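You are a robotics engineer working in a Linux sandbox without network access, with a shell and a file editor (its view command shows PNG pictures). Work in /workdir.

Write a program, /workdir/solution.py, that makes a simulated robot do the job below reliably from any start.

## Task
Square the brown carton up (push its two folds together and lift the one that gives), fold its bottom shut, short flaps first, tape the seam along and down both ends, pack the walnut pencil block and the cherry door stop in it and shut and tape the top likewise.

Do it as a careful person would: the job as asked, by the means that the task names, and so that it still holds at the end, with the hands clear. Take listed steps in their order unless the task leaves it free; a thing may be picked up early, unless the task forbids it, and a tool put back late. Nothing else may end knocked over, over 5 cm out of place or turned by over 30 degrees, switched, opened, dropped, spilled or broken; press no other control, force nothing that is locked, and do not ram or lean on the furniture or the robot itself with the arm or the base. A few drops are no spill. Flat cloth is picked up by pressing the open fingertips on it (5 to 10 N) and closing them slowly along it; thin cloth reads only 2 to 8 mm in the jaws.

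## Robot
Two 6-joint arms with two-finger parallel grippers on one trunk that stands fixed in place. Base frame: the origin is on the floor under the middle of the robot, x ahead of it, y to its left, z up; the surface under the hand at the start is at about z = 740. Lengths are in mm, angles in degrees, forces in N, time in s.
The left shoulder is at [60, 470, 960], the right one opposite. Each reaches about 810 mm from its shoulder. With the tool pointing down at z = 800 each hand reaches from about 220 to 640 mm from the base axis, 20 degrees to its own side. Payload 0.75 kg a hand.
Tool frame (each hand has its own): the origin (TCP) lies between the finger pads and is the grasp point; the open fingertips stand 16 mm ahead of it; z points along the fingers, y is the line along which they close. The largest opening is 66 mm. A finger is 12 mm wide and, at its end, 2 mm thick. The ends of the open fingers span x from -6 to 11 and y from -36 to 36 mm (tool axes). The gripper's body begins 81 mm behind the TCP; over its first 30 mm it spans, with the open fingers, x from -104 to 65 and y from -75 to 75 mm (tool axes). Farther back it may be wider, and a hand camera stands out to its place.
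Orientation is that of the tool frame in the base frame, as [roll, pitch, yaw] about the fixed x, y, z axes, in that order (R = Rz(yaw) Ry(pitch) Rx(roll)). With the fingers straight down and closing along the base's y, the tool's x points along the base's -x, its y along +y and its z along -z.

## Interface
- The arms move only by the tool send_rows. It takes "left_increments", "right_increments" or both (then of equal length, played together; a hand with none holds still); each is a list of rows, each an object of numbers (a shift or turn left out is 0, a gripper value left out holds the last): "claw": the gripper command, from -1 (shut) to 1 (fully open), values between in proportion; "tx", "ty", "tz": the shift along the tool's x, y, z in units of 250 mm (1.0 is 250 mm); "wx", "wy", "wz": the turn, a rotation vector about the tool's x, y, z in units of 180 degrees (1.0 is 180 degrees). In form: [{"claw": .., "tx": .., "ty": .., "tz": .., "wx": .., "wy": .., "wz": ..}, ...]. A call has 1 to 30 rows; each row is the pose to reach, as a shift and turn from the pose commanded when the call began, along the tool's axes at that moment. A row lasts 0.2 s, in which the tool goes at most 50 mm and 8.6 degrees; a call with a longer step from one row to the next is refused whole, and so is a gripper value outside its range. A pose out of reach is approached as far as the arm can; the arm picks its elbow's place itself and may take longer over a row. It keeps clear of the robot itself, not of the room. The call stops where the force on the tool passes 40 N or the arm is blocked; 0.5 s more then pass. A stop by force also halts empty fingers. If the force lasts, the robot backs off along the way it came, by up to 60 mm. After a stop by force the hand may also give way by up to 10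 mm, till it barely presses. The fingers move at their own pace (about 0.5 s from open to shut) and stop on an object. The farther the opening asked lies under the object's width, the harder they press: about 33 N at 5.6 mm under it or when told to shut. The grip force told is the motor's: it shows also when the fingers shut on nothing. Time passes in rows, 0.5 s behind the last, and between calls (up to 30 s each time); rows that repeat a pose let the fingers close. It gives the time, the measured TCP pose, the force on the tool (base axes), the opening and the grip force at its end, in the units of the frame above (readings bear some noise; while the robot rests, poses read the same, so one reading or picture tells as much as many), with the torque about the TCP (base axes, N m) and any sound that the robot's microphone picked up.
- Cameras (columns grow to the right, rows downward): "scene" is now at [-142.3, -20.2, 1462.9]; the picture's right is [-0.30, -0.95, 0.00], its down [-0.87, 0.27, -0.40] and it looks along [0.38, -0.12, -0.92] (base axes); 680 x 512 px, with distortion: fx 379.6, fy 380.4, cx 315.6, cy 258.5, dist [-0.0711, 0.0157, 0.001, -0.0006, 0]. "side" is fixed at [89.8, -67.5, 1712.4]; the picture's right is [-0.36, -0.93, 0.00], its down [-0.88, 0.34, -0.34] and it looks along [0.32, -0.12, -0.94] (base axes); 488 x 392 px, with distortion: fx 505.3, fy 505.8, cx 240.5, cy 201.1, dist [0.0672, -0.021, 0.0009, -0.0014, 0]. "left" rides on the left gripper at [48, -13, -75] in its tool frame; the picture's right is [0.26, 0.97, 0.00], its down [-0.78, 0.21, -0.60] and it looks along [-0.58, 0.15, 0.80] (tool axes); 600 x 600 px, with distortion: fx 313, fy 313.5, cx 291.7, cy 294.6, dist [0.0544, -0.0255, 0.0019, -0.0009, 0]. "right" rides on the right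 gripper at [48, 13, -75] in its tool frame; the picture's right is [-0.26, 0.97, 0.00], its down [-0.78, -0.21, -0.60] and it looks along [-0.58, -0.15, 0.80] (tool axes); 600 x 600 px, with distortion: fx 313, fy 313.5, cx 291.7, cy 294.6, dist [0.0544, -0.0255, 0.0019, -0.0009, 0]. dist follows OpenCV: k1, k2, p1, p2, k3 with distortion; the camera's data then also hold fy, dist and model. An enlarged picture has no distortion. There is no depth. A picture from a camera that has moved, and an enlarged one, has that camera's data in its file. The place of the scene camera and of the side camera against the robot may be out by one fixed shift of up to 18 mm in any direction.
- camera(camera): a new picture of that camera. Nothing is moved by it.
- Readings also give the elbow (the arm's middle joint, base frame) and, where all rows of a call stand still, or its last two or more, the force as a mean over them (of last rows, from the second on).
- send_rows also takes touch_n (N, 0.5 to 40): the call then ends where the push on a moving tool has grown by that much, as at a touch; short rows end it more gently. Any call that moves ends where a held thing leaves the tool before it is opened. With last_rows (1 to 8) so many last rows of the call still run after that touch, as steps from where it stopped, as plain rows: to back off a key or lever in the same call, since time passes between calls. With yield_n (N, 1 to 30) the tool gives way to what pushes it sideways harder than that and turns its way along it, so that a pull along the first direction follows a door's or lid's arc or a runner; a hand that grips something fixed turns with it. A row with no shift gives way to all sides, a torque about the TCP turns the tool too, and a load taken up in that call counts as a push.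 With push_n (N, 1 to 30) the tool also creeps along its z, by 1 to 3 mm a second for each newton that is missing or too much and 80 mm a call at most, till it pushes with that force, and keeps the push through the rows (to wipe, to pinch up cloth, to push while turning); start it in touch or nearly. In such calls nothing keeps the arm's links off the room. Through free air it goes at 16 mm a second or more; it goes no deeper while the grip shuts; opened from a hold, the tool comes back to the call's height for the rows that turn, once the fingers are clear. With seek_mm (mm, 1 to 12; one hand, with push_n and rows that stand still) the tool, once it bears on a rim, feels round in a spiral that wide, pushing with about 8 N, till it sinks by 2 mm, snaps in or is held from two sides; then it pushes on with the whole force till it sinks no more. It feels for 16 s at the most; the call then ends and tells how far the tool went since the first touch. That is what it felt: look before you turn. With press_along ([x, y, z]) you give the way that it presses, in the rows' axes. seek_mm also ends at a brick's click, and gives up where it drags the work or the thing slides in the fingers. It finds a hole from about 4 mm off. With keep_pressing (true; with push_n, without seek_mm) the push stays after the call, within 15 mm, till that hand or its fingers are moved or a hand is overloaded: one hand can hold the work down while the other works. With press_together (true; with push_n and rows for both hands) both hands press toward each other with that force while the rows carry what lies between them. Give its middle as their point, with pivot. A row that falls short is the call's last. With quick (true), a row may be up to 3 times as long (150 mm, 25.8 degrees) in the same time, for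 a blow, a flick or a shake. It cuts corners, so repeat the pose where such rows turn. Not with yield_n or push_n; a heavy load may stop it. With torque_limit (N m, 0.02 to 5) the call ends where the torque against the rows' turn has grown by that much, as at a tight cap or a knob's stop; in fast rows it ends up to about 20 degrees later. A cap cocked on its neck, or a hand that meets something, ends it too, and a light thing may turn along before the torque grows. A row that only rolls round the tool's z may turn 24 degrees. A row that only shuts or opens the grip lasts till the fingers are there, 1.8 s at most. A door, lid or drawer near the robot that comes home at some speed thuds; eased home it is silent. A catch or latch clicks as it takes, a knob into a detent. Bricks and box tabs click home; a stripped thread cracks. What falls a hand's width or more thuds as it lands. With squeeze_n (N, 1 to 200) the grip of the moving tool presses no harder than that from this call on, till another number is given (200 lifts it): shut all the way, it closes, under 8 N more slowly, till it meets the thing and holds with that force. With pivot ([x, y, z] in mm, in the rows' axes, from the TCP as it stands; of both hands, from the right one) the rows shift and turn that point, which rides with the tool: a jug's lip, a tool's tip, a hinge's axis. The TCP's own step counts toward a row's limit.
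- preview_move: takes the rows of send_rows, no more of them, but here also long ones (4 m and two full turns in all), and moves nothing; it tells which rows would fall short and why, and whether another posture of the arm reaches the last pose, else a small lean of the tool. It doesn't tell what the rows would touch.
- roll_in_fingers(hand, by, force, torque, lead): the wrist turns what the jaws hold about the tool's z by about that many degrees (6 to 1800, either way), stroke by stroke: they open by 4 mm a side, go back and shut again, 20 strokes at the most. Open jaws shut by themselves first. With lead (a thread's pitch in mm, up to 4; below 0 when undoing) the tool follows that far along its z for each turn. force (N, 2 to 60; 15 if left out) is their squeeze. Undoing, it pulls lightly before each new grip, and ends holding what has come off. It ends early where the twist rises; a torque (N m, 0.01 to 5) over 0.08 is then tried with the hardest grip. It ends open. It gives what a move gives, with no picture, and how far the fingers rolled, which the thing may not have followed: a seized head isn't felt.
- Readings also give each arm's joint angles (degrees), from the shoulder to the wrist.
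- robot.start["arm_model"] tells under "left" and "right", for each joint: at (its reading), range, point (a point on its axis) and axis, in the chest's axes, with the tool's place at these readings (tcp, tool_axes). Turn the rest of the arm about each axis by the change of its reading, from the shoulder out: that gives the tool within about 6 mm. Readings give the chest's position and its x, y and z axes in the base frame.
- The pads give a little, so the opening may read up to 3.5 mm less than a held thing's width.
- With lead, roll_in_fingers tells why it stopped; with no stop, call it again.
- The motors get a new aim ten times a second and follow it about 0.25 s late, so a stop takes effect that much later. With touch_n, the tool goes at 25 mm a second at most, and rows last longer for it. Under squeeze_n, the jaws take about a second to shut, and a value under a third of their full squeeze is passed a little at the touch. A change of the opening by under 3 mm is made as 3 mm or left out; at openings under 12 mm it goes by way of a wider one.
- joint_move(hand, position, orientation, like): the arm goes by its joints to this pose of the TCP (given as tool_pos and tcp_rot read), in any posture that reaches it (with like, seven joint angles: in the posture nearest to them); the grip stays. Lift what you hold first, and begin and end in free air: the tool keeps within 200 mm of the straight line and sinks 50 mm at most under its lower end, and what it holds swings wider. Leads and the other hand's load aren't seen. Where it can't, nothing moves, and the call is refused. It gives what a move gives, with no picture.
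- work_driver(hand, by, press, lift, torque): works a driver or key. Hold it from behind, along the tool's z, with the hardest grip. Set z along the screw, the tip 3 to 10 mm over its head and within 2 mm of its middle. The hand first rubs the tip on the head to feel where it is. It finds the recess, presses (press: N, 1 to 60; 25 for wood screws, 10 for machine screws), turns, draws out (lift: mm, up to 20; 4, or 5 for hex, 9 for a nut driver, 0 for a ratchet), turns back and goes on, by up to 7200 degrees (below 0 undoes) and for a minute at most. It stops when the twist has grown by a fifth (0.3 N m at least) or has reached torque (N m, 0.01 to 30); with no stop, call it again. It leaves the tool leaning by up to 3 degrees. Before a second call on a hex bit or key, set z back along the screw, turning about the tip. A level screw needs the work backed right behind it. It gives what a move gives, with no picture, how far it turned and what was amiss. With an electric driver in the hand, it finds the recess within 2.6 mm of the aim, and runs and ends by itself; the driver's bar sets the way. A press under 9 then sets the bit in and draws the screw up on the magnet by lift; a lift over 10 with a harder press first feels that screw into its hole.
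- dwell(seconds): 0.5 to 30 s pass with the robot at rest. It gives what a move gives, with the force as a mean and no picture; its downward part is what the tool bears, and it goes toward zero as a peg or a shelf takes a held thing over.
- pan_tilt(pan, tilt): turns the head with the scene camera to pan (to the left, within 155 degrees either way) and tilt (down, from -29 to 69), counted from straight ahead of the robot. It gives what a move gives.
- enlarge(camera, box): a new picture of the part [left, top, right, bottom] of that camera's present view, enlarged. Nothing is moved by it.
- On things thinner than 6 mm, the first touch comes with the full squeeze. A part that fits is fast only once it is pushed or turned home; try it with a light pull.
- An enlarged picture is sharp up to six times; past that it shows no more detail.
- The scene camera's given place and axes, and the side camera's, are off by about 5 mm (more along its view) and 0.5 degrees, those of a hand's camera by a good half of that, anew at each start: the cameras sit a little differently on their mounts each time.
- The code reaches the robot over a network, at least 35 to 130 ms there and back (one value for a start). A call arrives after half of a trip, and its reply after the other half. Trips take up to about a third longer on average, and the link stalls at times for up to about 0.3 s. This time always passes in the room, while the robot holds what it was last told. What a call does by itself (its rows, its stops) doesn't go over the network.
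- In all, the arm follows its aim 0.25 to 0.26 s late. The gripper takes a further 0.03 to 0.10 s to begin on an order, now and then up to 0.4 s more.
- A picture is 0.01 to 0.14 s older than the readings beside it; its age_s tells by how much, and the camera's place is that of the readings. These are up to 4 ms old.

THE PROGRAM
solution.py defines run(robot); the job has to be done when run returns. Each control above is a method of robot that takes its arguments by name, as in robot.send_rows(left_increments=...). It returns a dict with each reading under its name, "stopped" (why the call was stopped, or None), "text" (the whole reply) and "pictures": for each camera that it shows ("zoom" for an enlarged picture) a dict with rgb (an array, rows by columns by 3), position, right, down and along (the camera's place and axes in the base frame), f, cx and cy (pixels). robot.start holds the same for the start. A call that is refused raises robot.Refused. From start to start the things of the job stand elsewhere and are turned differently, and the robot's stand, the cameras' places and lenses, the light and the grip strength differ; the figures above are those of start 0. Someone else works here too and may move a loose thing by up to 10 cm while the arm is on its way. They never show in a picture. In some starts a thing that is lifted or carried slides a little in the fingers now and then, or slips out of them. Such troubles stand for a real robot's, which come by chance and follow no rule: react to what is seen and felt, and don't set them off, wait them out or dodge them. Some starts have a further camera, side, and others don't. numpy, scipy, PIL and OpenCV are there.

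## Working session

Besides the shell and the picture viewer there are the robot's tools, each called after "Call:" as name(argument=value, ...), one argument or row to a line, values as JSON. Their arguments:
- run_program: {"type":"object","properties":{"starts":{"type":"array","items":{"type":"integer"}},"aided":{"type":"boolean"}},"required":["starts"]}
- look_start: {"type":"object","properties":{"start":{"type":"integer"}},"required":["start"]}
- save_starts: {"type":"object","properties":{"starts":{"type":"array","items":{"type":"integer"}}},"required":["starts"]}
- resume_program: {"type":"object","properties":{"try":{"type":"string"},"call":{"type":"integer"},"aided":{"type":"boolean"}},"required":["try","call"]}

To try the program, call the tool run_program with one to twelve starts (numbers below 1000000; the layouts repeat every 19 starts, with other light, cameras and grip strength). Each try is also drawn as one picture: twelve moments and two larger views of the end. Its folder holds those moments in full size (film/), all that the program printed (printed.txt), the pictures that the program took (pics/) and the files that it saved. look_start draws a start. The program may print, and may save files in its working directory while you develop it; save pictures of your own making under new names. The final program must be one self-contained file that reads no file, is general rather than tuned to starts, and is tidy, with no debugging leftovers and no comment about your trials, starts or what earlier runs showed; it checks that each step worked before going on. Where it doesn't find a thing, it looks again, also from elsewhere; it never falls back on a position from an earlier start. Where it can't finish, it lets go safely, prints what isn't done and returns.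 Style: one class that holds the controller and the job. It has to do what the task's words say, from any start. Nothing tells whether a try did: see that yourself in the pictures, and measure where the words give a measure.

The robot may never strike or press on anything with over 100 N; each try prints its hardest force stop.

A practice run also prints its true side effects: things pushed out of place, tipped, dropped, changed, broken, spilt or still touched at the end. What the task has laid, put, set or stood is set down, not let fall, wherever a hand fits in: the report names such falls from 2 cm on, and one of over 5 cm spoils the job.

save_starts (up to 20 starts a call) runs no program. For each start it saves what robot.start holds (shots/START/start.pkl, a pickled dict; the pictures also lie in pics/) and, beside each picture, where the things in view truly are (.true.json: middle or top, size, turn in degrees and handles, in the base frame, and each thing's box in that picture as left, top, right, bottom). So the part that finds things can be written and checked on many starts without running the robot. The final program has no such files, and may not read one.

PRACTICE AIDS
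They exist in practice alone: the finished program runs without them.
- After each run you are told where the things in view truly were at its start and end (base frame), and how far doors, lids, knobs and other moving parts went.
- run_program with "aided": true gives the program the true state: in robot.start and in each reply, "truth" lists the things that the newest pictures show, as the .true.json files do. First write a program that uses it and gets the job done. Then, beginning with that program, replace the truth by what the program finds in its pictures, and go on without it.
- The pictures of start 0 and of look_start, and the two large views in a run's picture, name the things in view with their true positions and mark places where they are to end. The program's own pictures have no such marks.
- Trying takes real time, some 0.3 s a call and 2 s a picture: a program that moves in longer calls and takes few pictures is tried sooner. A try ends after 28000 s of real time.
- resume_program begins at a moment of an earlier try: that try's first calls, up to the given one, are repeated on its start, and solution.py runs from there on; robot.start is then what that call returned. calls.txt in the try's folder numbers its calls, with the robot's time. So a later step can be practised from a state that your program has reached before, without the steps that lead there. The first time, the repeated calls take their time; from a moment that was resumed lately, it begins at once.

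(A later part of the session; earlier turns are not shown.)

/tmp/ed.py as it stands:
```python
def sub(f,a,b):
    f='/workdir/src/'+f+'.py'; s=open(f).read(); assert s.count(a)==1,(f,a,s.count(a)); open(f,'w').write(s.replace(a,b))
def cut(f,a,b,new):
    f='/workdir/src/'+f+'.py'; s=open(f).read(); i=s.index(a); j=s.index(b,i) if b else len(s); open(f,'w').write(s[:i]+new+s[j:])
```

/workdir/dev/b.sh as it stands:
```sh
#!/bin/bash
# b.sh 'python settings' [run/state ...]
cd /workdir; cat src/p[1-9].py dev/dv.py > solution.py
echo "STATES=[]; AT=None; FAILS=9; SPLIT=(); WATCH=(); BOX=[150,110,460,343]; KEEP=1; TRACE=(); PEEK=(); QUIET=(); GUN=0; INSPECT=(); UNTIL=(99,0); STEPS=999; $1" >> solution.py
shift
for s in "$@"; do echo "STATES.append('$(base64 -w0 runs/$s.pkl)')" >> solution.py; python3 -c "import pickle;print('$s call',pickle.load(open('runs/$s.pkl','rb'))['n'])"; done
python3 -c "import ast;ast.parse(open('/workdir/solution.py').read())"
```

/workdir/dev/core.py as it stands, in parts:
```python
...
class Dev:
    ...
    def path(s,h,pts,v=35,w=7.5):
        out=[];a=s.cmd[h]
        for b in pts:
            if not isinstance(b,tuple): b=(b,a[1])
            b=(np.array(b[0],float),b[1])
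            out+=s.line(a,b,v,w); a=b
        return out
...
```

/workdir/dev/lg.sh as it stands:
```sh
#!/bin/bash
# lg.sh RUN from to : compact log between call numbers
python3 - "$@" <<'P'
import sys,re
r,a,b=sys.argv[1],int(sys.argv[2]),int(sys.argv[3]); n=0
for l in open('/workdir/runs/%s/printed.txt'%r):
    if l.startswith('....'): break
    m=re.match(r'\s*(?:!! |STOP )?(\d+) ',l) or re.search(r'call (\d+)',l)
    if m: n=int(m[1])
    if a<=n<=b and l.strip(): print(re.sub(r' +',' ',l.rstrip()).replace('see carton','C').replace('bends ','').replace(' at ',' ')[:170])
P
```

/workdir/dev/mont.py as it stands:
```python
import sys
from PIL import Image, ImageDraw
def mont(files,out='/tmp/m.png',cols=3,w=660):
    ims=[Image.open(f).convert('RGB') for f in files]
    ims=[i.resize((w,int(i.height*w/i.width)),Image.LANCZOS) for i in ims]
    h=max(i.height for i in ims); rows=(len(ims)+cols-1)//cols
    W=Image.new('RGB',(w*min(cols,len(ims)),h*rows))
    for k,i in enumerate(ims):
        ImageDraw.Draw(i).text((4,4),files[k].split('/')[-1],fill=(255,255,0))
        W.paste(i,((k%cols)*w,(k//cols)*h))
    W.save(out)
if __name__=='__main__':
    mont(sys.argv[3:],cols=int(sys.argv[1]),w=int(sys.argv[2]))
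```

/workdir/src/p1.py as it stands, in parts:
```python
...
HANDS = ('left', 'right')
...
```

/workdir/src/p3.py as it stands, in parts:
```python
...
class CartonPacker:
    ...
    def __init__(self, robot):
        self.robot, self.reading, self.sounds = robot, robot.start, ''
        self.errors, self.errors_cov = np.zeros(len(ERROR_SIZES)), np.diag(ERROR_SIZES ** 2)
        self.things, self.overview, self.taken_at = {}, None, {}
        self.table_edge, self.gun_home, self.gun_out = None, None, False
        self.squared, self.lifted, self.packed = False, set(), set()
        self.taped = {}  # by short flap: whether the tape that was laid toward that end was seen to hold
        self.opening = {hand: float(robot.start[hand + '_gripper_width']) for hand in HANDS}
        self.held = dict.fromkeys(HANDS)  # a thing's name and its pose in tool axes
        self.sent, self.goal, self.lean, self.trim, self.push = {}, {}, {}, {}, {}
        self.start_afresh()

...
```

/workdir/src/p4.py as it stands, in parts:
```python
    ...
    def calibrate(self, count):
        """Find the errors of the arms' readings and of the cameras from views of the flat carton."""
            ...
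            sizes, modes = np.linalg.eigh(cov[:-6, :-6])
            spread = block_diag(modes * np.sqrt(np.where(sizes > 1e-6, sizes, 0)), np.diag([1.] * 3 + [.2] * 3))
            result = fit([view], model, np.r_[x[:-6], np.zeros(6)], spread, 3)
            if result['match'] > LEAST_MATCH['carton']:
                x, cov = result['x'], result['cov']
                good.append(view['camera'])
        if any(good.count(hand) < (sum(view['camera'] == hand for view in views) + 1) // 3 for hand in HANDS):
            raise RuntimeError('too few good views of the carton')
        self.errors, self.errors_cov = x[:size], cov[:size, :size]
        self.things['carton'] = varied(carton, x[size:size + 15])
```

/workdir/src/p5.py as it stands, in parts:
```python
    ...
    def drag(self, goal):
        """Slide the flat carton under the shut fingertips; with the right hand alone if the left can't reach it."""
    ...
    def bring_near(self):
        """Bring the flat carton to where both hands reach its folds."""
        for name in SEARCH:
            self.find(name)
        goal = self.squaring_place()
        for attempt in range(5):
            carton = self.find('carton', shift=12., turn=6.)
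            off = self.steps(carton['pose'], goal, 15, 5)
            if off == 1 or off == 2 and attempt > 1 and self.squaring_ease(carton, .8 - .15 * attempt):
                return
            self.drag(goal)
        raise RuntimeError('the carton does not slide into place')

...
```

Call:
resume_program(
  try="101_start130",
  call=30,
  aided=true,
)

```text
start 130: the program ran to its end; ended at 88 s after 28 calls; force stops 0; side effects: none; picture: runs/109_start130/film.png
truly, at the start (base frame, mm): brown carton middle [521.0, -337.0, 742.0], turned -92.0 degrees; walnut pencil block middle [579.0, 45.0, 759.0], turned 11.0 degrees; brown carton inside top [476.0, -336.0, 818.0], turned -92.0 degrees; cherry door stop middle [408.0, 71.0, 757.0], turned -91.0 degrees; brown carton back bottom flap middle [428.0, -485.0, 751.0], turned to 0.0 degrees (shut 90.0, open 0.0); brown carton front bottom flap middle [432.0, -335.0, 742.0], turned to 0.0 degrees (shut 90.0, open 0.0); brown carton left bottom flap middle [437.0, -305.0, 748.0], turned to 0.0 degrees (shut 90.0, open 0.0); brown carton back wall middle [517.0, -487.0, 751.0], turned to 178.0 degrees (shut 90.0, open 0.0); brown carton left wall middle [521.0, -307.0, 748.0], turned to 2.0 degrees (shut 90.0, open 0.0); brown carton back top flap middle [606.0, -490.0, 751.0], turned to 0.0 degrees (shut 90.0, open 0.0); brown carton left top flap middle [606.0, -310.0, 748.0], turned to 0.0 degrees (shut 90.0, open 0.0); brown carton front top flap middle [610.0, -340.0, 742.0], turned to 0.0 degrees (shut 90.0, open 0.0); red tape gun middle [489.0, -673.0, 769.0], turned -2.0 degrees
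truly, at the end (base frame, mm): brown carton middle [420.0, -197.0, 742.0], turned -91.0 degrees; walnut pencil block middle [579.0, 45.0, 759.0], turned 11.0 degrees; brown carton inside top [376.0, -196.0, 818.0], turned -91.0 degrees; cherry door stop middle [408.0, 71.0, 757.0], turned -91.0 degrees; red tape gun middle [489.0, -673.0, 769.0], turned -2.0 degrees; brown carton right bottom flap middle [331.0, -375.0, 744.0], turned to -0.0 degrees (shut 90.0, open 0.0); brown carton right wall middle [416.0, -378.0, 744.0], turned to 2.0 degrees (shut 90.0, open 0.0); brown carton back bottom flap middle [328.0, -345.0, 751.0], turned to 0.0 degrees (shut 90.0, open 0.0); brown carton back wall middle [416.0, -347.0, 751.0], turned to 178.0 degrees (shut 90.0, open 0.0); brown carton right top flap middle [500.0, -379.0, 744.0], turned to -0.0 degrees (shut 90.0, open 0.0); brown carton back top flap middle [505.0, -349.0, 751.0], turned to 0.0 degrees (shut 90.0, open 0.0)
truly, parts that move: brown carton back bottom flap turns from 90 (shut) to 0 (open) degrees: 0 at the start, 0 to 0 on the way, 0 at the end; brown carton front bottom flap turns from 90 (shut) to 0 (open) degrees: 0 at the start, 0 to 0 on the way, 0 at the end; brown carton left bottom flap turns from 90 (shut) to 0 (open) degrees: 0 at the start, 0 to 0 on the way, 0 at the end; brown carton back wall turns from 90 (shut) to 0 (open) degrees: 178 at the start, 178 to 178 on the way, 178 at the end; brown carton left wall turns from 90 (shut) to 0 (open) degrees: 2 at the start, 2 to 2 on the way, 2 at the end; brown carton back top flap turns from 90 (shut) to 0 (open) degrees: 0 at the start, 0 to 0 on the way, 0 at the end; brown carton left top flap turns from 90 (shut) to 0 (open) degrees: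 0 at the start, 0 to 0 on the way, 0 at the end; brown carton front top flap turns from 90 (shut) to 0 (open) degrees: 0 at the start, 0 to 0 on the way, 0 at the end
ock 0.95 at [575,42,759] yaw 11 err [-4,-3,0] 0 tilt 0/0
  35 see door stop 0.89 at [404,67,757] yaw -90 err [-4,-4,0] 0 tilt 0/0
  36 see carton 0.73 at [520,-420,746] yaw -91 bends [2,0,0,0,1,0,0,0,0] true [2,0,0,0,0,?,0,?,?] err [2,-7,0] [2,-7,0]
  40 see carton 0.73 at [520,-419,747] yaw -91 bends [2,0,0,0,1,0,0,1,0] true [2,0,0,0,0,0,0,0,?] err [2,-7,0] [2,-7,0]
    42 drag:20 R[522,-410,753] o[-2,0,-2] F[-2,0,2] w0.0 [521,-337,742] y-92 t0
    44 drag:21 R[524,-411,752] o[0,-1,-3] F[2,0,11] w0.0 [521,-337,742] y-92 t0
    46 drag:21 R[523,-411,752] o[-1,-1,0] F[-1,0,15] w0.0 [521,-337,742] y-92 t0
    48 drag:22 R[427,-280,752] o[4,-9,0] F[3,-3,7] w0.0 [425,-208,742] y-92 t0
    50 drag:24 R[424,-271,753] o[4,-10,0] F[2,-1,6] w0.0 [421,-199,742] y-91 t0
    52 drag:24 R[424,-271,753] o[4,-10,0] F[3,-2,5] w0.0 [421,-199,742] y-91 t0
    54 drag:26 R[419,-264,752] o[0,-3,0] F[0,0,-2] w0.0 [420,-197,742] y-91 t0
    56 drag:26 R[426,-273,803] o[3,-2,2] F[1,0,-3] w0.0 [420,-197,742] y-91 t0
  58 see carton 0.75 at [418,-278,747] yaw -91 bends [2,0,0,0,1,0,0,0,0] true [2,0,0,0,0,0,0,0,?] err [0,-6,1] [-1,-6,1]
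== 3_0 calibrate call 58 t 88 cpu 4



....................................................................................................................................................................................................................................................................................................................................................................................................................................................................................................................................................................................................................................................................................................................................................................................................................................................................................................................................................................................................................................................................................................................................................................................................................................................................................................................................................

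== end at (3, 0) call 58 t 88
```

```bash
cd /workdir; dev/lg.sh 109_start130 30 270 | grep drag; python3 dev/mont.py 5 320 $(ls runs/109_start130/p0*.jpg | head -20)
```

```text
 42 drag:20 R[522,-410,753] o[-2,0,-2] F[-2,0,2] w0.0 [521,-337,742] y-92 t0
 44 drag:21 R[524,-411,752] o[0,-1,-3] F[2,0,11] w0.0 [521,-337,742] y-92 t0
 46 drag:21 R[523,-411,752] o[-1,-1,0] F[-1,0,15] w0.0 [521,-337,742] y-92 t0
 48 drag:22 R[427,-280,752] o[4,-9,0] F[3,-3,7] w0.0 [425,-208,742] y-92 t0
 50 drag:24 R[424,-271,753] o[4,-10,0] F[2,-1,6] w0.0 [421,-199,742] y-91 t0
 52 drag:24 R[424,-271,753] o[4,-10,0] F[3,-2,5] w0.0 [421,-199,742] y-91 t0
 54 drag:26 R[419,-264,752] o[0,-3,0] F[0,0,-2] w0.0 [420,-197,742] y-91 t0
 56 drag:26 R[426,-273,803] o[3,-2,2] F[1,0,-3] w0.0 [420,-197,742] y-91 t0
```

View /tmp/m.png

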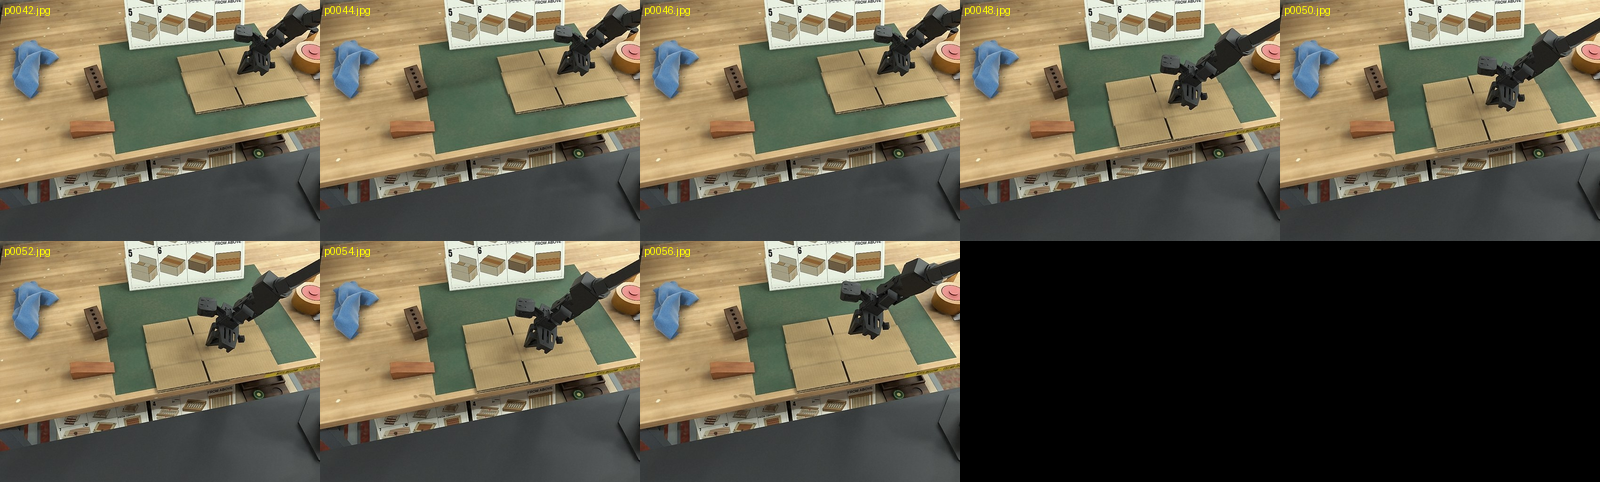

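```bash
cd /workdir; dev/b.sh "TRACE=('bring_near',); PEEK=('drag',); STEPS=1; FAILS=0; WATCH=('carton',); BOX=[160,150,480,390]; _n=[0]
_d=Dev.drag
def _drag(s,g):
    _n[0]+=1
    if _n[0]>1: raise RuntimeError('enough')
    _d(s,g)
Dev.drag=_drag" 101_start130/s_2_0b
```

```text
101_start130/s_2_0b call 133
```

Call:
resume_program(
  try="101_start130",
  call=133,
  aided=true,
)

```text
start 130: the program ran to its end; ended at 374 s after 38 calls; force stops 0; side effects: none; picture: runs/110_start130/film.png
truly, at the start (base frame, mm): brown carton middle [521.0, -337.0, 742.0], turned -92.0 degrees; walnut pencil block middle [579.0, 45.0, 759.0], turned 11.0 degrees; brown carton inside top [476.0, -336.0, 818.0], turned -92.0 degrees; cherry door stop middle [408.0, 71.0, 757.0], turned -91.0 degrees; brown carton back bottom flap middle [428.0, -485.0, 751.0], turned to 0.0 degrees (shut 90.0, open 0.0); brown carton front bottom flap middle [432.0, -335.0, 742.0], turned to 0.0 degrees (shut 90.0, open 0.0); brown carton left bottom flap middle [437.0, -305.0, 748.0], turned to 0.0 degrees (shut 90.0, open 0.0); brown carton back wall middle [517.0, -487.0, 751.0], turned to 178.0 degrees (shut 90.0, open 0.0); brown carton left wall middle [521.0, -307.0, 748.0], turned to 2.0 degrees (shut 90.0, open 0.0); brown carton back top flap middle [606.0, -490.0, 751.0], turned to 0.0 degrees (shut 90.0, open 0.0); brown carton left top flap middle [606.0, -310.0, 748.0], turned to 0.0 degrees (shut 90.0, open 0.0); brown carton front top flap middle [610.0, -340.0, 742.0], turned to 0.0 degrees (shut 90.0, open 0.0); red tape gun middle [489.0, -673.0, 769.0], turned -2.0 degrees
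truly, at the end (base frame, mm): brown carton middle [356.0, -220.0, 742.0], turned -63.0 degrees; walnut pencil block middle [579.0, 45.0, 759.0], turned 11.0 degrees; brown carton inside top [316.0, -241.0, 818.0], turned -63.0 degrees; cherry door stop middle [408.0, 71.0, 757.0], turned -91.0 degrees; red tape gun middle [489.0, -673.0, 769.0], turned -2.0 degrees; brown carton right bottom flap middle [362.0, -419.0, 744.0], turned to -0.0 degrees (shut 90.0, open 0.0); brown carton back bottom flap middle [345.0, -394.0, 751.0], turned to 0.0 degrees (shut 90.0, open 0.0); brown carton back wall middle [424.0, -354.0, 751.0], turned to 178.0 degrees (shut 90.0, open 0.0); brown carton back top flap middle [503.0, -313.0, 751.0], turned to 0.0 degrees (shut 90.0, open 0.0); brown carton front bottom flap middle [277.0, -261.0, 742.0], turned to 0.0 degrees (shut 90.0, open 0.0)
truly, parts that move: brown carton back bottom flap turns from 90 (shut) to 0 (open) degrees: 0 at the start, 0 to 0 on the way, 0 at the end; brown carton front bottom flap turns from 90 (shut) to 0 (open) degrees: 0 at the start, 0 to 0 on the way, 0 at the end; brown carton left bottom flap turns from 90 (shut) to 0 (open) degrees: 0 at the start, 0 to 0 on the way, 0 at the end; brown carton back wall turns from 90 (shut) to 0 (open) degrees: 178 at the start, 178 to 178 on the way, 178 at the end; brown carton left wall turns from 90 (shut) to 0 (open) degrees: 2 at the start, 2 to 2 on the way, 2 at the end; brown carton back top flap turns from 90 (shut) to 0 (open) degrees: 0 at the start, 0 to 0 on the way, 0 at the end; brown carton left top flap turns from 90 (shut) to 0 (open) degrees: 0 at the start, 0 to 0.4 on the way, 0.4 at the end; brown carton front top flap turns from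 90 (shut) to 0 (open) degrees: 0 at the start, 0 to 0 on the way, -0 at the end
428,-356,753] o[-1,-1,0] F[-3,-2,17] w0.0 [356,-221,742] y-63 t0
    156 drag:22 L[427,-148,759] o[2,2,2] F[-1,3,12] w0.0 R[427,-356,753] o[3,-5,0] F[6,-1,4] w0.0 [356,-221,742] y-63 t0
    158 drag:24 L[425,-150,757] o[3,3,1] F[-1,3,12] w0.0 R[425,-355,753] o[5,-10,0] F[6,-4,5] w0.0 [356,-221,742] y-63 t0
    160 drag:24 L[425,-150,758] o[3,3,2] F[0,3,12] w0.0 R[424,-353,753] o[6,-12,1] F[4,-4,5] w0.0 [356,-221,742] y-63 t0
    162 drag:26 L[425,-153,760] o[3,0,4] F[0,2,3] w0.0 R[419,-342,754] o[1,-1,1] F[1,0,-2] w0.0 [356,-220,742] y-63 t0
    164 drag:26 L[425,-151,807] o[0,-1,3] F[3,-6,-3] w0.0 R[424,-351,799] o[1,0,-1] F[0,0,-2] w0.0 [356,-220,742] y-63 t0
  168 see carton 0.11 FAIL at [413,-283,747] yaw -89 bends [2,-1,1,0,1,1,-1,0,0] true [2,0,0,0,?,0,0,0,?] err [-10,-4,1] [70,15,1]
  169 search carton 0.85 at [388,-291,749] yaw -62 bends [2,-1,1,0,1,1,-1,0,0] true [?,0,0,?,?,?,0,?,?] err [-2,-3,4]
  170 see carton 0.82 at [388,-292,748] yaw -62 bends [3,-1,1,0,1,1,-1,0,0] true [?,0,0,?,?,?,0,?,?] err [-1,-5,2]
!! 171 2_0 enough bring_near:1204 _drag:2206 [?,0,0,?,?,?,0,?,?]



.................................................................................................................................................................................................................................................................................................................................................................................................................................................................................................................................................................................................................................................................................................................................................................................................................................................................................................................................................................................................................................................................................................................................................................................................................................................................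...................................................................................
!! 171 2_0 enough bring_near:1204 _drag:2206 [?,0,0,?,?,?,0,?,?]
== end at (2, 0) call 171 t 366
```

```bash
cd /workdir; dev/lg.sh 110_start130 30 270 | grep drag; python3 dev/mont.py 4 400 $(ls runs/110_start130/p0*.jpg | head -8)
```

```text
 150 drag:20 L[331,-180,760] o[0,-1,2] F[0,3,2] w0.0 R[429,-356,755] o[0,-1,0] F[1,0,2] w0.0 [356,-221,742] y-63 t0
 152 drag:21 L[330,-179,756] o[-1,0,-2] F[0,-3,10] w0.0 R[427,-357,753] o[-2,-2,-3] F[2,2,5] w0.0 [356,-221,742] y-63 t0
 154 drag:21 L[331,-178,755] o[0,0,-1] F[0,-1,9] w0.0 R[428,-356,753] o[-1,-1,0] F[-3,-2,17] w0.0 [356,-221,742] y-63 t0
 156 drag:22 L[427,-148,759] o[2,2,2] F[-1,3,12] w0.0 R[427,-356,753] o[3,-5,0] F[6,-1,4] w0.0 [356,-221,742] y-63 t0
 158 drag:24 L[425,-150,757] o[3,3,1] F[-1,3,12] w0.0 R[425,-355,753] o[5,-10,0] F[6,-4,5] w0.0 [356,-221,742] y-63 t0
 160 drag:24 L[425,-150,758] o[3,3,2] F[0,3,12] w0.0 R[424,-353,753] o[6,-12,1] F[4,-4,5] w0.0 [356,-221,742] y-63 t0
 162 drag:26 L[425,-153,760] o[3,0,4] F[0,2,3] w0.0 R[419,-342,754] o[1,-1,1] F[1,0,-2] w0.0 [356,-220,742] y-63 t0
 164 drag:26 L[425,-151,807] o[0,-1,3] F[3,-6,-3] w0.0 R[424,-351,799] o[1,0,-1] F[0,0,-2] w0.0 [356,-220,742] y-63 t0
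!! 171 2_0 enough bring_near:1204 _drag:2206 [?,0,0,?,?,?,0,?,?]
```

View /tmp/m.png

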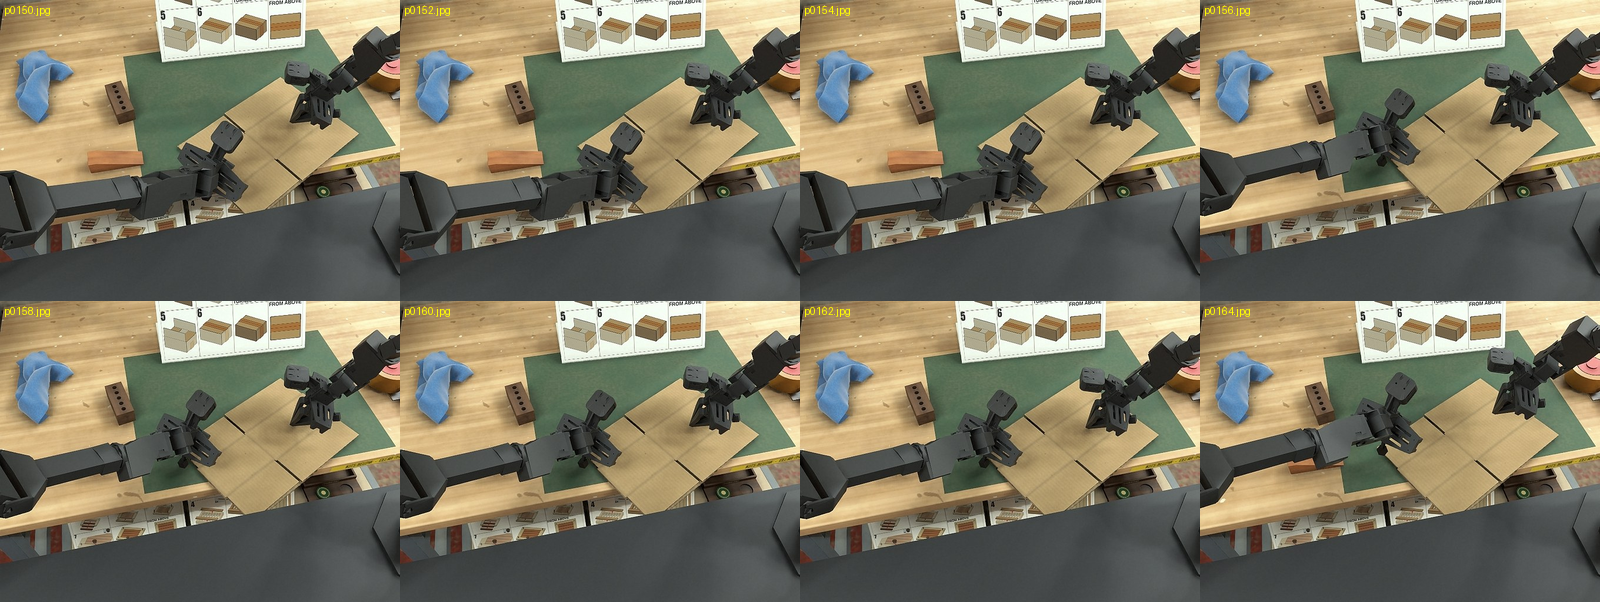

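```bash
cd /workdir; cat > /tmp/e.py <<'E'
import sys; sys.path.insert(0,'/tmp')
from ed import *
sub('p5',"""            self.drag(goal)
        raise""","""            if attempt and not self.calibrated.issuperset(HANDS):
                self.calibrate(4)
            self.drag(goal)
        raise""")
sub('p4',"""        self.errors, self.errors_cov = x[:size], cov[:size, :size]
""","""        self.errors, self.errors_cov = x[:size], cov[:size, :size]
        self.calibrated.update(camera for camera in good if good.count(camera) > 1)
""")
sub('p3',"""        self.things, self.overview, self.taken_at = {}, None, {}
""","""        self.calibrated, self.things, self.overview, self.taken_at = set(), {}, None, {}
""")
E
python3 /tmp/e.py; dev/b.sh "TRACE=('bring_near',); PEEK=('drag',); STEPS=1; FAILS=0; WATCH=('carton',); BOX=[160,150,480,390]
_b=Dev.bring_near
def bring_near(s):
    s.calibrate(4); _b(s)
Dev.bring_near=bring_near" 101_start130/s_2_0b
```

```text
101_start130/s_2_0b call 133
```

Call:
resume_program(
  try="101_start130",
  call=133,
  aided=true,
)

```text
start 130: the program ran to its end; ended at 445 s after 61 calls; force stops 0; side effects: none; picture: runs/111_start130/film.png
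truly, at the start (base frame, mm): brown carton middle [521.0, -337.0, 742.0], turned -92.0 degrees; walnut pencil block middle [579.0, 45.0, 759.0], turned 11.0 degrees; brown carton inside top [476.0, -336.0, 818.0], turned -92.0 degrees; cherry door stop middle [408.0, 71.0, 757.0], turned -91.0 degrees; brown carton back bottom flap middle [428.0, -485.0, 751.0], turned to 0.0 degrees (shut 90.0, open 0.0); brown carton front bottom flap middle [432.0, -335.0, 742.0], turned to 0.0 degrees (shut 90.0, open 0.0); brown carton left bottom flap middle [437.0, -305.0, 748.0], turned to 0.0 degrees (shut 90.0, open 0.0); brown carton back wall middle [517.0, -487.0, 751.0], turned to 178.0 degrees (shut 90.0, open 0.0); brown carton left wall middle [521.0, -307.0, 748.0], turned to 2.0 degrees (shut 90.0, open 0.0); brown carton back top flap middle [606.0, -490.0, 751.0], turned to 0.0 degrees (shut 90.0, open 0.0); brown carton left top flap middle [606.0, -310.0, 748.0], turned to 0.0 degrees (shut 90.0, open 0.0); brown carton front top flap middle [610.0, -340.0, 742.0], turned to 0.0 degrees (shut 90.0, open 0.0); red tape gun middle [489.0, -673.0, 769.0], turned -2.0 degrees
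truly, at the end (base frame, mm): brown carton middle [372.0, -192.0, 742.0], turned -89.0 degrees; walnut pencil block middle [579.0, 45.0, 759.0], turned 11.0 degrees; brown carton inside top [328.0, -193.0, 818.0], turned -89.0 degrees; cherry door stop middle [408.0, 71.0, 757.0], turned -91.0 degrees; red tape gun middle [489.0, -673.0, 769.0], turned -2.0 degrees; brown carton right bottom flap middle [290.0, -374.0, 744.0], turned to -0.0 degrees (shut 90.0, open 0.0); brown carton right wall middle [375.0, -372.0, 744.0], turned to 2.0 degrees (shut 90.0, open 0.0); brown carton back bottom flap middle [286.0, -344.0, 751.0], turned to 0.0 degrees (shut 90.0, open 0.0); brown carton back wall middle [375.0, -342.0, 751.0], turned to 178.0 degrees (shut 90.0, open 0.0); brown carton right top flap middle [460.0, -371.0, 744.0], turned to -0.0 degrees (shut 90.0, open 0.0); brown carton back top flap middle [464.0, -341.0, 751.0], turned to 0.0 degrees (shut 90.0, open 0.0)
truly, parts that move: brown carton back bottom flap turns from 90 (shut) to 0 (open) degrees: 0 at the start, 0 to 0 on the way, 0 at the end; brown carton front bottom flap turns from 90 (shut) to 0 (open) degrees: 0 at the start, 0 to 0 on the way, 0 at the end; brown carton left bottom flap turns from 90 (shut) to 0 (open) degrees: 0 at the start, 0 to 0 on the way, 0 at the end; brown carton back wall turns from 90 (shut) to 0 (open) degrees: 178 at the start, 178 to 178 on the way, 178 at the end; brown carton left wall turns from 90 (shut) to 0 (open) degrees: 2 at the start, 2 to 2 on the way, 2 at the end; brown carton back top flap turns from 90 (shut) to 0 (open) degrees: 0 at the start, 0 to 0 on the way, 0 at the end; brown carton left top flap turns from 90 (shut) to 0 (open) degrees: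 0 at the start, 0 to 0.4 on the way, 0.2 at the end; brown carton front top flap turns from 90 (shut) to 0 (open) degrees: 0 at the start, 0 to 0 on the way, 0 at the end
?,0,?,?] err [3,-3,1]
  176 see carton 0.83 at [393,-290,747] yaw -62 bends [3,-1,1,0,1,1,-1,0,0] true [2,0,0,0,?,0,0,0,?] err [3,-3,1] [3,-3,1]
    178 drag:20 L[333,-178,757] o[-2,0,0] F[-3,5,2] w0.0 R[434,-353,756] o[1,0,1] F[0,-1,1] w0.0 [356,-221,742] y-63 t0
    180 drag:21 L[333,-179,756] o[-1,0,-1] F[3,-5,10] w0.0 R[434,-353,755] o[1,0,-1] F[3,0,11] w0.0 [356,-221,742] y-63 t0
    182 drag:22 L[363,-137,756] o[-10,0,-1] F[2,-6,5] w0.0 R[377,-340,756] o[3,-4,0] F[5,-1,3] w0.0 [365,-191,742] y-85 t0
    184 drag:24 L[373,-139,756] o[-10,-1,-1] F[-8,11,17] w0.0 R[374,-341,755] o[4,-10,0] F[4,-4,5] w0.0 [371,-192,742] y-89 t0
    186 drag:24 L[374,-139,756] o[-9,-1,-1] F[0,-4,7] w0.0 R[368,-328,755] o[-1,-2,0] F[0,1,0] w0.0 [371,-192,742] y-89 t0
    188 drag:26 L[384,-134,758] o[1,3,0] F[1,1,-1] w0.0 R[370,-327,756] o[0,-1,1] F[0,0,-1] w0.0 [372,-192,742] y-89 t0
    190 drag:26 L[375,-137,804] o[3,1,2] F[3,-4,-2] w0.0 R[374,-335,801] o[0,0,1] F[0,0,-2] w0.0 [372,-192,742] y-89 t0
  194 see carton 0.73 at [376,-270,748] yaw -88 bends [3,-1,1,0,1,1,-1,0,0] true [2,0,0,0,?,0,0,0,?] err [3,-3,2] [2,-3,2]
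== 3_0 calibrate call 194 t 445 cpu 15



....................................................................................................................................................................................................................................................................................................................................................................................................................................................................................................................................................................................................................................................................................................................................................................................................................................................................................................................................................................................................................................................................................................................................................................................................................................................................................................................................................

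== end at (3, 0) call 194 t 445
```

```bash
cd /workdir; dev/lg.sh 111_start130 30 370 | grep "drag:2[12]\|cal\|!!" | head -20
```

```text
== 2_0 bring_near call 133 t 310 cpu 1
 cal [-0.3 -0. -0.2 -1.1 1.4 -4. -0.9 -2.7 -0.7 3.5 -1.3 0.6 0.1 0.3 0.1] [-0.5 0.6 -0.4 1.7 -1.2 4. 0.8 -3.8 1.3 1.9 -1. -0.2 0.1 -0.1 0.1] [-0.8 17.9 0.9 0.1 -0.1 0. ]
 180 drag:21 L[333,-179,756] o[-1,0,-1] F[3,-5,10] w0.0 R[434,-353,755] o[1,0,-1] F[3,0,11] w0.0 [356,-221,742] y-63 t0
 182 drag:22 L[363,-137,756] o[-10,0,-1] F[2,-6,5] w0.0 R[377,-340,756] o[3,-4,0] F[5,-1,3] w0.0 [365,-191,742] y-85 t0
== 3_0 calibrate call 194 t 445 cpu 15
```

```bash
cd /workdir; grep -n "def " src/p6.py | tr '\n' ' '; echo; sed -n '/---- .*gun/,$p' src/p6.py
```

```text
4:    def flaps(self): 13:    def pinch_short_flap(self, flap, stages): 18:        def at(lean, angle, back=0., shift=0.): 32:    def draw_carton(self, shift): 43:    def crease_short_flaps(self): 57:    def fold_short_flaps(self): 65:            def at(hand, angle, off=0.): 81:    def pinching(flap, end, angle, back=0.): 88:    def fold_near_flap(self): 106:    def fold_far_flap(self): 118:    def release_flap(self, hand, side): 127:    def shut_long_flaps(self): 134:            def at(angle, axes, off=0.): 152:    def hold_shut(self): 158:        def at(angle, off=0.): 170:    def see_gun(self, *cameras): 183:    def pick(self, hand, name, way, opening, least, most, centre=np.zeros(3)): 195:    def gun_pivot(self): 201:    def rearing(pose, turn=0., shift=np.zeros(3), until=62): 209:    def leading(poses, grip, swing): 213:    def gun_ways(self, gun): 225:    def topple(self, gun): 231:        def merit(side): 246:    def take_gun(self): 269:    def put_gun_back(self): 288:    def return_gun(self): 297:    def shows_tape(self, view, line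, across): 304:    def seam_holds(self, end, far): 310:    def check_seam(self, *ends): 314:    def tail_holds(self): 324:    def mend_tail(self): 333:    def tear_off(self, out): 337:        def at(far, rise): 347:    def tape_half(self): 355:        def at(point, tilt): 387:    def face_untaped_end(self): 
```

```bash
cd /workdir; grep -n "GUN\|ROLLER\|PADS" src/p2.py | head -20; sed -n '/^def ways_to_lie/,/^$/p;/^def grounded/,/^$/p;/^def lying/,/^$/p' src/p2.py; sed -n "/^GUN_RESTS/,/^$/p" src/p2.py; grep -n "tape gun" src/p2.py
```

```text
71:ROLLER, ROLLER_RADIUS = np.array([141., -50., 0.]), 11.  # in the gun's axes: x to its nose, z up as it lies
73:GUN_RESTS = np.array([[0, 0, 1.], [0, 0, -1], [.111, .994, 0], [.368, -.93, 0], [-.763, -.647, 0]])  # what may be up
85:                 solid(cylinder(*ROLLER[:2], ROLLER_RADIUS, (-25, 25), 12), black),
103:    ups = {'pencil block': [LEFT], 'door stop': [LEFT, -LEFT], 'tape gun': GUN_RESTS[1:]}.get(name, ())
142:    rests = GUN_RESTS if thing['name'] == 'tape gun' else np.vstack([np.eye(3), -np.eye(3)])
def lying(name, x, y, yaw):
    """A thing as it lies on the table at the start. The carton's bends are its folds' angle and its eight flaps'."""
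    bends = np.r_[FLAT, np.zeros(8)] if name == 'carton' else np.zeros(0)
    return dict(name=name, pose=(np.array([x, y, TABLE + RESTING_HEIGHT[name]]), spin(yaw * UP)), bends=bends)

def ways_to_lie(name, x, y, yaw):
    """A thing as it lies at the start, and on the other sides on which it may come down if it falls."""
    thing = lying(name, x, y, yaw)
    position, R = thing['pose']
    ups = {'pencil block': [LEFT], 'door stop': [LEFT, -LEFT], 'tape gun': GUN_RESTS[1:]}.get(name, ())
    return [thing] + [grounded(dict(thing, pose=(position, R @ frame(up, AHEAD).T))) for up in ups]

def grounded(thing):
    """The thing as it rests on the table, on the side that is nearest to being down."""
    rests = GUN_RESTS if thing['name'] == 'tape gun' else np.vstack([np.eye(3), -np.eye(3)])
    upright = max(rests @ thing['pose'][1].T, key=lambda way: way[2])
    thing = dict(thing, pose=swung(thing['pose'], middle_of(thing), np.degrees(np.cross(upright, UP))))
    return dict(thing, pose=shifted(thing['pose'], (TABLE - np.vstack(corners_of(thing))[:, 2].min()) * UP))

GUN_RESTS = np.array([[0, 0, 1.], [0, 0, -1], [.111, .994, 0], [.368, -.93, 0], [-.763, -.647, 0]])  # what may be up
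SHAPES = {
    'carton': [solid(cuboid((-a, a), (-b, b), (-CARD / 2, CARD / 2)), brown)
               for a, b in [(LONG, HINGE[0])] * 2 + [(SHORT, HINGE[1])] * 2]
    + [solid(cuboid((-a, a), (0, FLAP), (-CARD / 2, CARD / 2)), brown) for a in [103.5, 103.5, 71.5, 71.5] * 2],
    'pencil block': [solid(cuboid((-55, 55), (-22, 22), (-19, 19)), walnut, True, 6)],
    'door stop': [solid([(x, y, z) for x, z in ((-60, -17), (-60, 17), (-47, 17), (60, -14), (60, -17)) for y in (-19, 19)],
                        cherry, True, 6)],
    'tape gun': [solid([c for x, y, z in (((-152, -25), 7.5, 13.5), ((-149, -28), 10.5, 13.5), ((-149, -28), 7.5, 16.5))
                        for c in cuboid(x, (-17.7 - y, -17.7 + y), (-z, z))], red, False, 6),
                 solid(cylinder(*ROLL[:2], 52.5, (-24.5, 24.5)), amber, True),
                 solid(cylinder(*ROLL[:2], 36, (-25.5, 25.5)), red),
                 solid(cylinder(*ROLLER[:2], ROLLER_RADIUS, (-25, 25), 12), black),
                 solid([(x, y, z) for x, y in ((-38, 21), (-38, -33), (140, -55), (147, -50), (65, 20)) for z in (-27.5, -25.5)], any_colour)],
    'leaflet': [solid([(x, y + d, z) for x in (-210, 210) for y, z in ((-76, -132), (76, 132)) for d in (0, 2)],
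                      white, False, 20)],
}
RESTING_HEIGHT = {'carton': CARD, 'pencil block': 19., 'door stop': 17., 'tape gun': 27.5, 'leaflet': 132.}

81:    'tape gun': [solid([c for x, y, z in (((-152, -25), 7.5, 13.5), ((-149, -28), 10.5, 13.5), ((-149, -28), 7.5, 16.5))
90:RESTING_HEIGHT = {'carton': CARD, 'pencil block': 19., 'door stop': 17., 'tape gun': 27.5, 'leaflet': 132.}
103:    ups = {'pencil block': [LEFT], 'door stop': [LEFT, -LEFT], 'tape gun': GUN_RESTS[1:]}.get(name, ())
142:    rests = GUN_RESTS if thing['name'] == 'tape gun' else np.vstack([np.eye(3), -np.eye(3)])
```

```bash
cd /workdir; sed -n '152,391p' src/p6.py; sed -n 69,76p src/p2.py
```

```text
    def hold_shut(self):
        """Press the left hand's open fingertips on both long flaps, near the carton's left end."""
        flaps = self.flaps()
        near, left = flaps['near'], flaps['left']['out']
        axes = pointing(heading(-left), 35)

        def at(angle, off=0.):
            point = on_flap(near, angle, np.interp(angle, (30, 90), (58, 42.5)), off)[0]
            return tip_at(point + 82 * left, axes, 11, -34)

        start = min(near['angle'] - 8 * (near['angle'] < 72), flaps['far']['angle'], 88)
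        self.travel('left', shifted(at(start, 14), 14 * UP), FULL_OPENING)
        self.move(7, {'left': -5 * UP}, left=[at(angle) for angle in np.linspace(start, 90, 5)])
        self.press(left=-20 * UP)
        self.expect({flap['index']: 90 for flap in flaps.values()})

    # ------------------------------------------------------------ taping

    def see_gun(self, *cameras):
        """Note how the gun sits in the fingers; it may have swung about the line along which they close."""
        gun, tool, tried = self.things['tape gun'], self.pose('right'), []
        views, turns = [self.view(camera, gun) for camera in cameras], tool[1] * [2., 5., 2.]
        for swing in np.r_[0, np.arange(0, 181, 12) - self.gun_pivot()]:
            guess = dict(gun, pose=compose(tool, swung(self.held['right'][1], PADS, swing * LEFT)))
            spread = np.block([[tool[1] * [4., 1.5, 4.], np.cross(np.radians(turns.T), guess['pose'][0] - tool[0]).T], [np.zeros((3, 3)), turns]])
            tried.append((*self.fitted(views, guess, spread), swing))
        gun, match, _ = max(tried, key=lambda found: found[1] - abs(found[2]) / 700)
        if match < LEAST_MATCH['tape gun'] / 2:
            raise RuntimeError('the tape gun is not to be seen in the hand')
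        self.things['tape gun'], self.held['right'] = gun, ('tape gun', compose(invert(tool), gun['pose']))

    def pick(self, hand, name, way, opening, least, most, centre=np.zeros(3)):
        """Come along a way to a thing, and take hold of it. The jaws turn it square, with the given centre between them."""
        self.travel(hand, way[0], opening)
        self.still_there(name, 7., ('scene', hand))
        self.move(10, **{hand: way[1]})
        self.settle(hand)
        self.grasp(hand, least, most)
        pose = compose(invert(self.pose(hand)), self.things[name]['pose'])
        across = pose[1][:, np.abs(pose[1][1]).argmax()]
        pose = swung(pose, PADS, np.degrees(np.cross(across * np.sign(across[1]), LEFT)))
        self.held[hand], self.taken_at[hand] = (name, shifted(pose, -LEFT * (pose[0] + pose[1] @ centre))), way[1]

    def gun_pivot(self):
        """How far the gun has swung in the fingers: 0 across them as it lay, 90 in line with them."""
        nose = self.held['right'][1][1][:, 0]
        return heading((-nose[0], nose[2]))

    @staticmethod
    def rearing(pose, turn=0., shift=np.zeros(3), until=62):
        """The gun's poses while it rears up on its nose, till it hangs free. Until a tilt, it also turns and shifts by so much."""
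        nose, across = (pose[0] + pose[1] @ NOSE) * LEVEL + TABLE * UP, np.cross(UP, pose[1][:, 0])
        return [shifted(swung(swung(pose, nose, tilt * across), nose, turn * share ** 2 * UP), share * shift + lift * UP)
                for tilt, lift in ((0, 0), (12, 0), (24, 0), (36, 0), (48, 0), (62, 0), (76, 8), (80, 40))
                for share in [min(1, tilt / until)]]

    @staticmethod
    def leading(poses, grip, swing):
        """The hand's poses for those of the rearing gun, which swings so far in the fingers while its weight turns it."""
        return [compose(pose, invert(swung(grip, PADS, swing * min(1, k / 4) * LEFT))) for k, pose in enumerate(poses)]

    def gun_ways(self, gun):
        """The ways in which the right hand might take the lying gun, the plainest first."""
        (position, R), others = gun['pose'], self.thing_boxes('tape gun') + [BASE_PLATE]
        bearing, handle = heading(R[:, 0]), (position + R @ HANDLE) * LEVEL + (TABLE + 18) * UP
        inward, turns = ((600, -560, 0) - position - R @ NOSE) * LEVEL, sorted({0, np.clip(bearing, -20, 20) - bearing}, key=abs)
        for roll, drawn, turn in itertools.product((0, 180) if R[2, 2] > 0 else (180, 0), (0, .3, .6, 1), turns):
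            poses = self.rearing(gun['pose'], turn, drawn * inward)
            room = distance([skin(boxes_of(dict(gun, pose=pose))) for pose in poses], others)
            for dip in (90, 75, 60, 105) if room.min() > min(room[0], 18) - 6 and room[-1] > 15 else ():
                hold = tip_at(handle, pointing(bearing, dip, roll))
                yield [shifted(hold, 65 * UP)] + self.leading(poses, compose(invert(hold), gun['pose']), dip * cos(roll))

    def topple(self, gun):
        """Push over the gun that stands on an edge: to where there is room, and so that its plate is down if it may be."""
        position, R = gun['pose']
        top = max(position + R @ ROLL + 36 * UP, position + R @ HANDLE - 20 * UP, key=lambda point: point[2])
        stroke = .7 * (top[2] - TABLE) - 24

        def merit(side):
            fallen = dict(gun, pose=swung(gun['pose'], position * LEVEL + 25 * side * R[:, 2] + TABLE * UP, 90 * side * np.cross(UP, R[:, 2])))
            room = distance([skin(boxes_of(fallen))], self.thing_boxes('tape gun'), 25.)[0]
            return room - 6 * side - math.dist(fallen['pose'][0][:2], (470, -500)) / 8

        way = self.choose('right', ([tip_at(top + far * side * R[:, 2] + up * UP, pointing(bearing, dip))
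                                     for far, up in ((-55, 60), (-55, 0), (stroke, 0), (stroke - 8, 70))]
                                    for side in sorted((-1, 1), key=merit, reverse=True) for dip in (88, 70, 52)
                                    for bearing in (0, 45, -45, 90, -90)), ('tape gun',), 0)
        if not way:
            raise RuntimeError('the tape gun is out of reach')
        self.travel('right', way[0], 0)
        self.move(8, right=way[1:])
        self.park('right')

    def take_gun(self):
        """Take the tape gun by its handle, and let it swing into line with the fingers."""
        for _ in range(6):
            if self.holds('right'):
                self.put_gun_back()
            gun = self.find('tape gun')
            if abs(gun['pose'][1][2, 2]) < .7:
                self.topple(gun)
                continue
            if not self.gun_home or not self.gun_out and self.steps(self.gun_home, gun['pose'], 35, 26) > 1:
                self.gun_home = gun['pose']  # if someone has moved it, that is its place now
            self.gun_out, way = True, self.choose('right', self.gun_ways(gun), ('tape gun', 'table'), 56)
            if not way:
                self.slide_out(gun, np.array([450., -520., 0.]))
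                continue
            self.pick('right', 'tape gun', way, 56, 14, 30, HANDLE)
            self.held['right'] = 'tape gun', swung(self.held['right'][1], PADS, wrap(90 - self.gun_pivot()) * LEFT)
            self.move(8, right=way[2:])
            self.see_gun('right')
            if abs(self.gun_pivot() - 90) < 12 and self.held['right'][1][1][1, 1] > 0:
                return
        raise RuntimeError('the tape gun does not come into line with the fingers')

    def put_gun_back(self):
        """Set the gun's nose on the table, and lower its handle while it swings back in the fingers."""
        with contextlib.suppress(RuntimeError):
            self.see_gun('right', 'scene')
        swing = wrap(self.gun_pivot() - 180 * (self.held['right'][1][1][1, 1] < 0))
        grip = swung(self.held['right'][1], PADS, -swing * LEFT)
        homes = [swung(self.gun_home, self.gun_home[0], turn * UP) for turn in (0, 11, -11, 21, -21)]
        way = self.choose('right', (self.leading(self.rearing(home, 0, ahead * home[1][:, 0], 36), grip, swing)[::-1]
                                    for aheads in ((0, 40, -40), (-70, -100, -130)) for home in homes for ahead in aheads), ('table',))
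        if not way:
            raise RuntimeError("the tape gun's place is out of reach")
        self.travel('right', way[0])
        self.move(8, right=way[1:4])
        self.held['right'] = None
        self.things['tape gun'] = dict(self.things['tape gun'], pose=compose(way[-1], grip))
        self.move(8, right=way[4:])
        self.grip(right=56.)
        self.nudge(20, right=90 * UP)

    def return_gun(self):
        for _ in range(3):
            self.put_away()
            if self.steps(self.find('tape gun', shift=12., turn=6.)['pose'], self.gun_home, 35, 26) == 1:
                self.gun_out = False
                return
            self.take_gun()
        raise RuntimeError('the tape gun is not in its place')

    def shows_tape(self, view, line, across):
        """Whether the tape, yellower than the card, lies along a line of points and not beside it."""
        points = line + np.outer((-9, 9, -50, 50), across)[:, None]
        yellow = sample(view['log'], project(view['lens'], self.camera_pose(view), points))[..., 2]
        yellow = yellow > np.median(yellow[2:]) + .07
        return yellow[:2].mean() > .85 and yellow[2:].mean() < .2

    def seam_holds(self, end, far):
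        """Whether the tape lies flat on both long flaps, from the middle so far toward an end."""
        flaps = mouth(self.find('carton', flaps=0.))
        line = (flaps['near']['hinge'] + flaps['far']['hinge']) / 2 + np.outer(np.linspace(0, far, 20), flaps[end]['out'])
        return self.shows_tape(self.view('scene', self.things['carton']), line, flaps['far']['out'])

    def check_seam(self, *ends):
        if not all(self.seam_holds(end, 95) for end in ends):
            raise RuntimeError('the tape does not hold the seam')

    def tail_holds(self):
        """Look with the right hand's camera whether the tape goes down the right end wall."""
        flaps = mouth(self.find('carton', flaps=0.))
        edge, out = flaps['right']['hinge'], flaps['right']['out']
        for dip, far in ((55, 40), (62, 75)):
            self.travel('right', tip_at(edge + far * out + 50 * UP, pointing(heading(-out), dip)), FULL_OPENING, False)
            if self.shows_tape(self.view('right'), edge - np.outer(np.arange(4, 37, 4), UP), flaps['far']['out']):
                return True
        return False

    def mend_tail(self):
        """Tape the right half again if the tape doesn't go down the wall."""
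        if not self.tail_holds():
            for step in (self.shut_long_flaps, self.take_gun, self.tape_half, self.return_gun):
                step()
            if not self.tail_holds():
                raise RuntimeError('the tape does not go down the end')
        self.park()

    def tear_off(self, out):
        """Draw the level gun away from the wall till the tape parts, and let it hang again."""
        self.sounds, start = '', self.aim('right')

        def at(far, rise):
            return shifted(swung(start, self.tip('right', start), rise * np.cross(out, UP)), far * out)

        rise = next((rise for rise in (0, 15, 30) if leeway(self.joints_for('right', at(160, rise))) > 0), 45)
        for far in (125, 160, 195):
            self.relax(8, right=at(far, rise))
            if 'snap' in self.sounds:
                break
        self.move(14, right=shifted(at(far, 60), 30 * UP))

    def tape_half(self):
        """Tape the seam from its middle to the right end and down that wall, and tear the tape off."""
        flaps = self.flaps()
        if min(flaps[side]['angle'] for side in ('near', 'far')) < 82:
            raise RuntimeError('the long flaps are not shut')
        out = flaps['right']['out']
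        edge = (flaps['near']['hinge'] + flaps['far']['hinge']) / 2 + (LONG + CARD) * out + CARD / 2 * UP

        def at(point, tilt):
            axes = spin(tilt * np.cross(UP, out)) @ np.column_stack([-UP, -out, np.cross(UP, out)])
            return compose((point - axes @ ROLLER, axes), invert(self.held['right'][1]))

        start = edge - (LONG + CARD + 9) * out + ROLLER_RADIUS * UP
        tilt = next((tilt for tilt in (20, 24, 28) if leeway(self.joints_for('right', at(start + 40 * UP, tilt))) > 10), 34)
        self.travel('right', at(start + 35 * UP, tilt))
        self.see_gun('right', 'scene')
        self.move(8, right=at(start + 16 * UP, tilt))
        self.settle('right')
        self.move(5, right=at(start, tilt))
        self.taped[flaps['right']['index']] = False
        longer = self.press(right=-8 * UP)['right'] @ self.aim('right')[1]
        self.held['right'] = 'tape gun', shifted(self.held['right'][1], -longer)
        self.move(6, {'right': -9 * UP}, right=at(edge + ROLLER_RADIUS * UP - 22 * out, 20))
        lead = np.clip(-out @ self.overshoot('right'), -10, 15) * out  # the tape holds the soft arm back
        for angle, force in ((0, 9), (20, 8), (45, 5), (70, 2), (90, 0)):
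            normal = cos(angle) * UP + sin(angle) * out
            self.move(7, {'right': -force * normal}, right=at(edge + lead + (ROLLER_RADIUS + angle / 20) * normal, 20 + .72 * angle))
        self.see_gun('right', 'scene')  # held level, it sags in the fingers
        roller = self.tip('right', self.pose('right')) - edge
        beyond = shifted(self.aim('right'), max(0, ROLLER_RADIUS - roller @ out) * out)
        self.move(5, right=[beyond, shifted(beyond, min(0, -14 - roller[2]) * UP)])
        self.press(False, right=-8 * out)
        self.nudge(5, right=((edge - self.tip('right', self.aim('right')))[2] - TAIL) * UP)
        self.tear_off(out)
        self.relax(left=shifted(self.aim('left'), 70 * UP))
        self.park('left')
        self.expect({flap['index']: 90 for flap in flaps.values()})
        self.check_seam('right')
        self.taped[flaps['right']['index']] = True

    def face_untaped_end(self):
        """Turn the carton so that an end that still needs tape is on the right."""
        carton = self.find('carton', shift=12., turn=8.)
        end = next(flap for flap in map(mouth(carton).get, ('right', 'left')) if not self.taped.get(flap['index']))
        self.swivel(heading(carton['pose'][1][:, 0]) - 90 - heading(end['out']), self.standing_place())
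HINGE = (50.8, 47.2)  # the long and the short flaps' hinges, from the carton's middle
FLAT = 2.  # the angle at the flat carton's folds
ROLLER, ROLLER_RADIUS = np.array([141., -50., 0.]), 11.  # in the gun's axes: x to its nose, z up as it lies
HANDLE, ROLL, NOSE = np.array([[-87., -17.7, 0.], [36., 9.6, 0.], [152., -50., -25.]])
GUN_RESTS = np.array([[0, 0, 1.], [0, 0, -1], [.111, .994, 0], [.368, -.93, 0], [-.763, -.647, 0]])  # what may be up
SHAPES = {
    'carton': [solid(cuboid((-a, a), (-b, b), (-CARD / 2, CARD / 2)), brown)
               for a, b in [(LONG, HINGE[0])] * 2 + [(SHORT, HINGE[1])] * 2]
```

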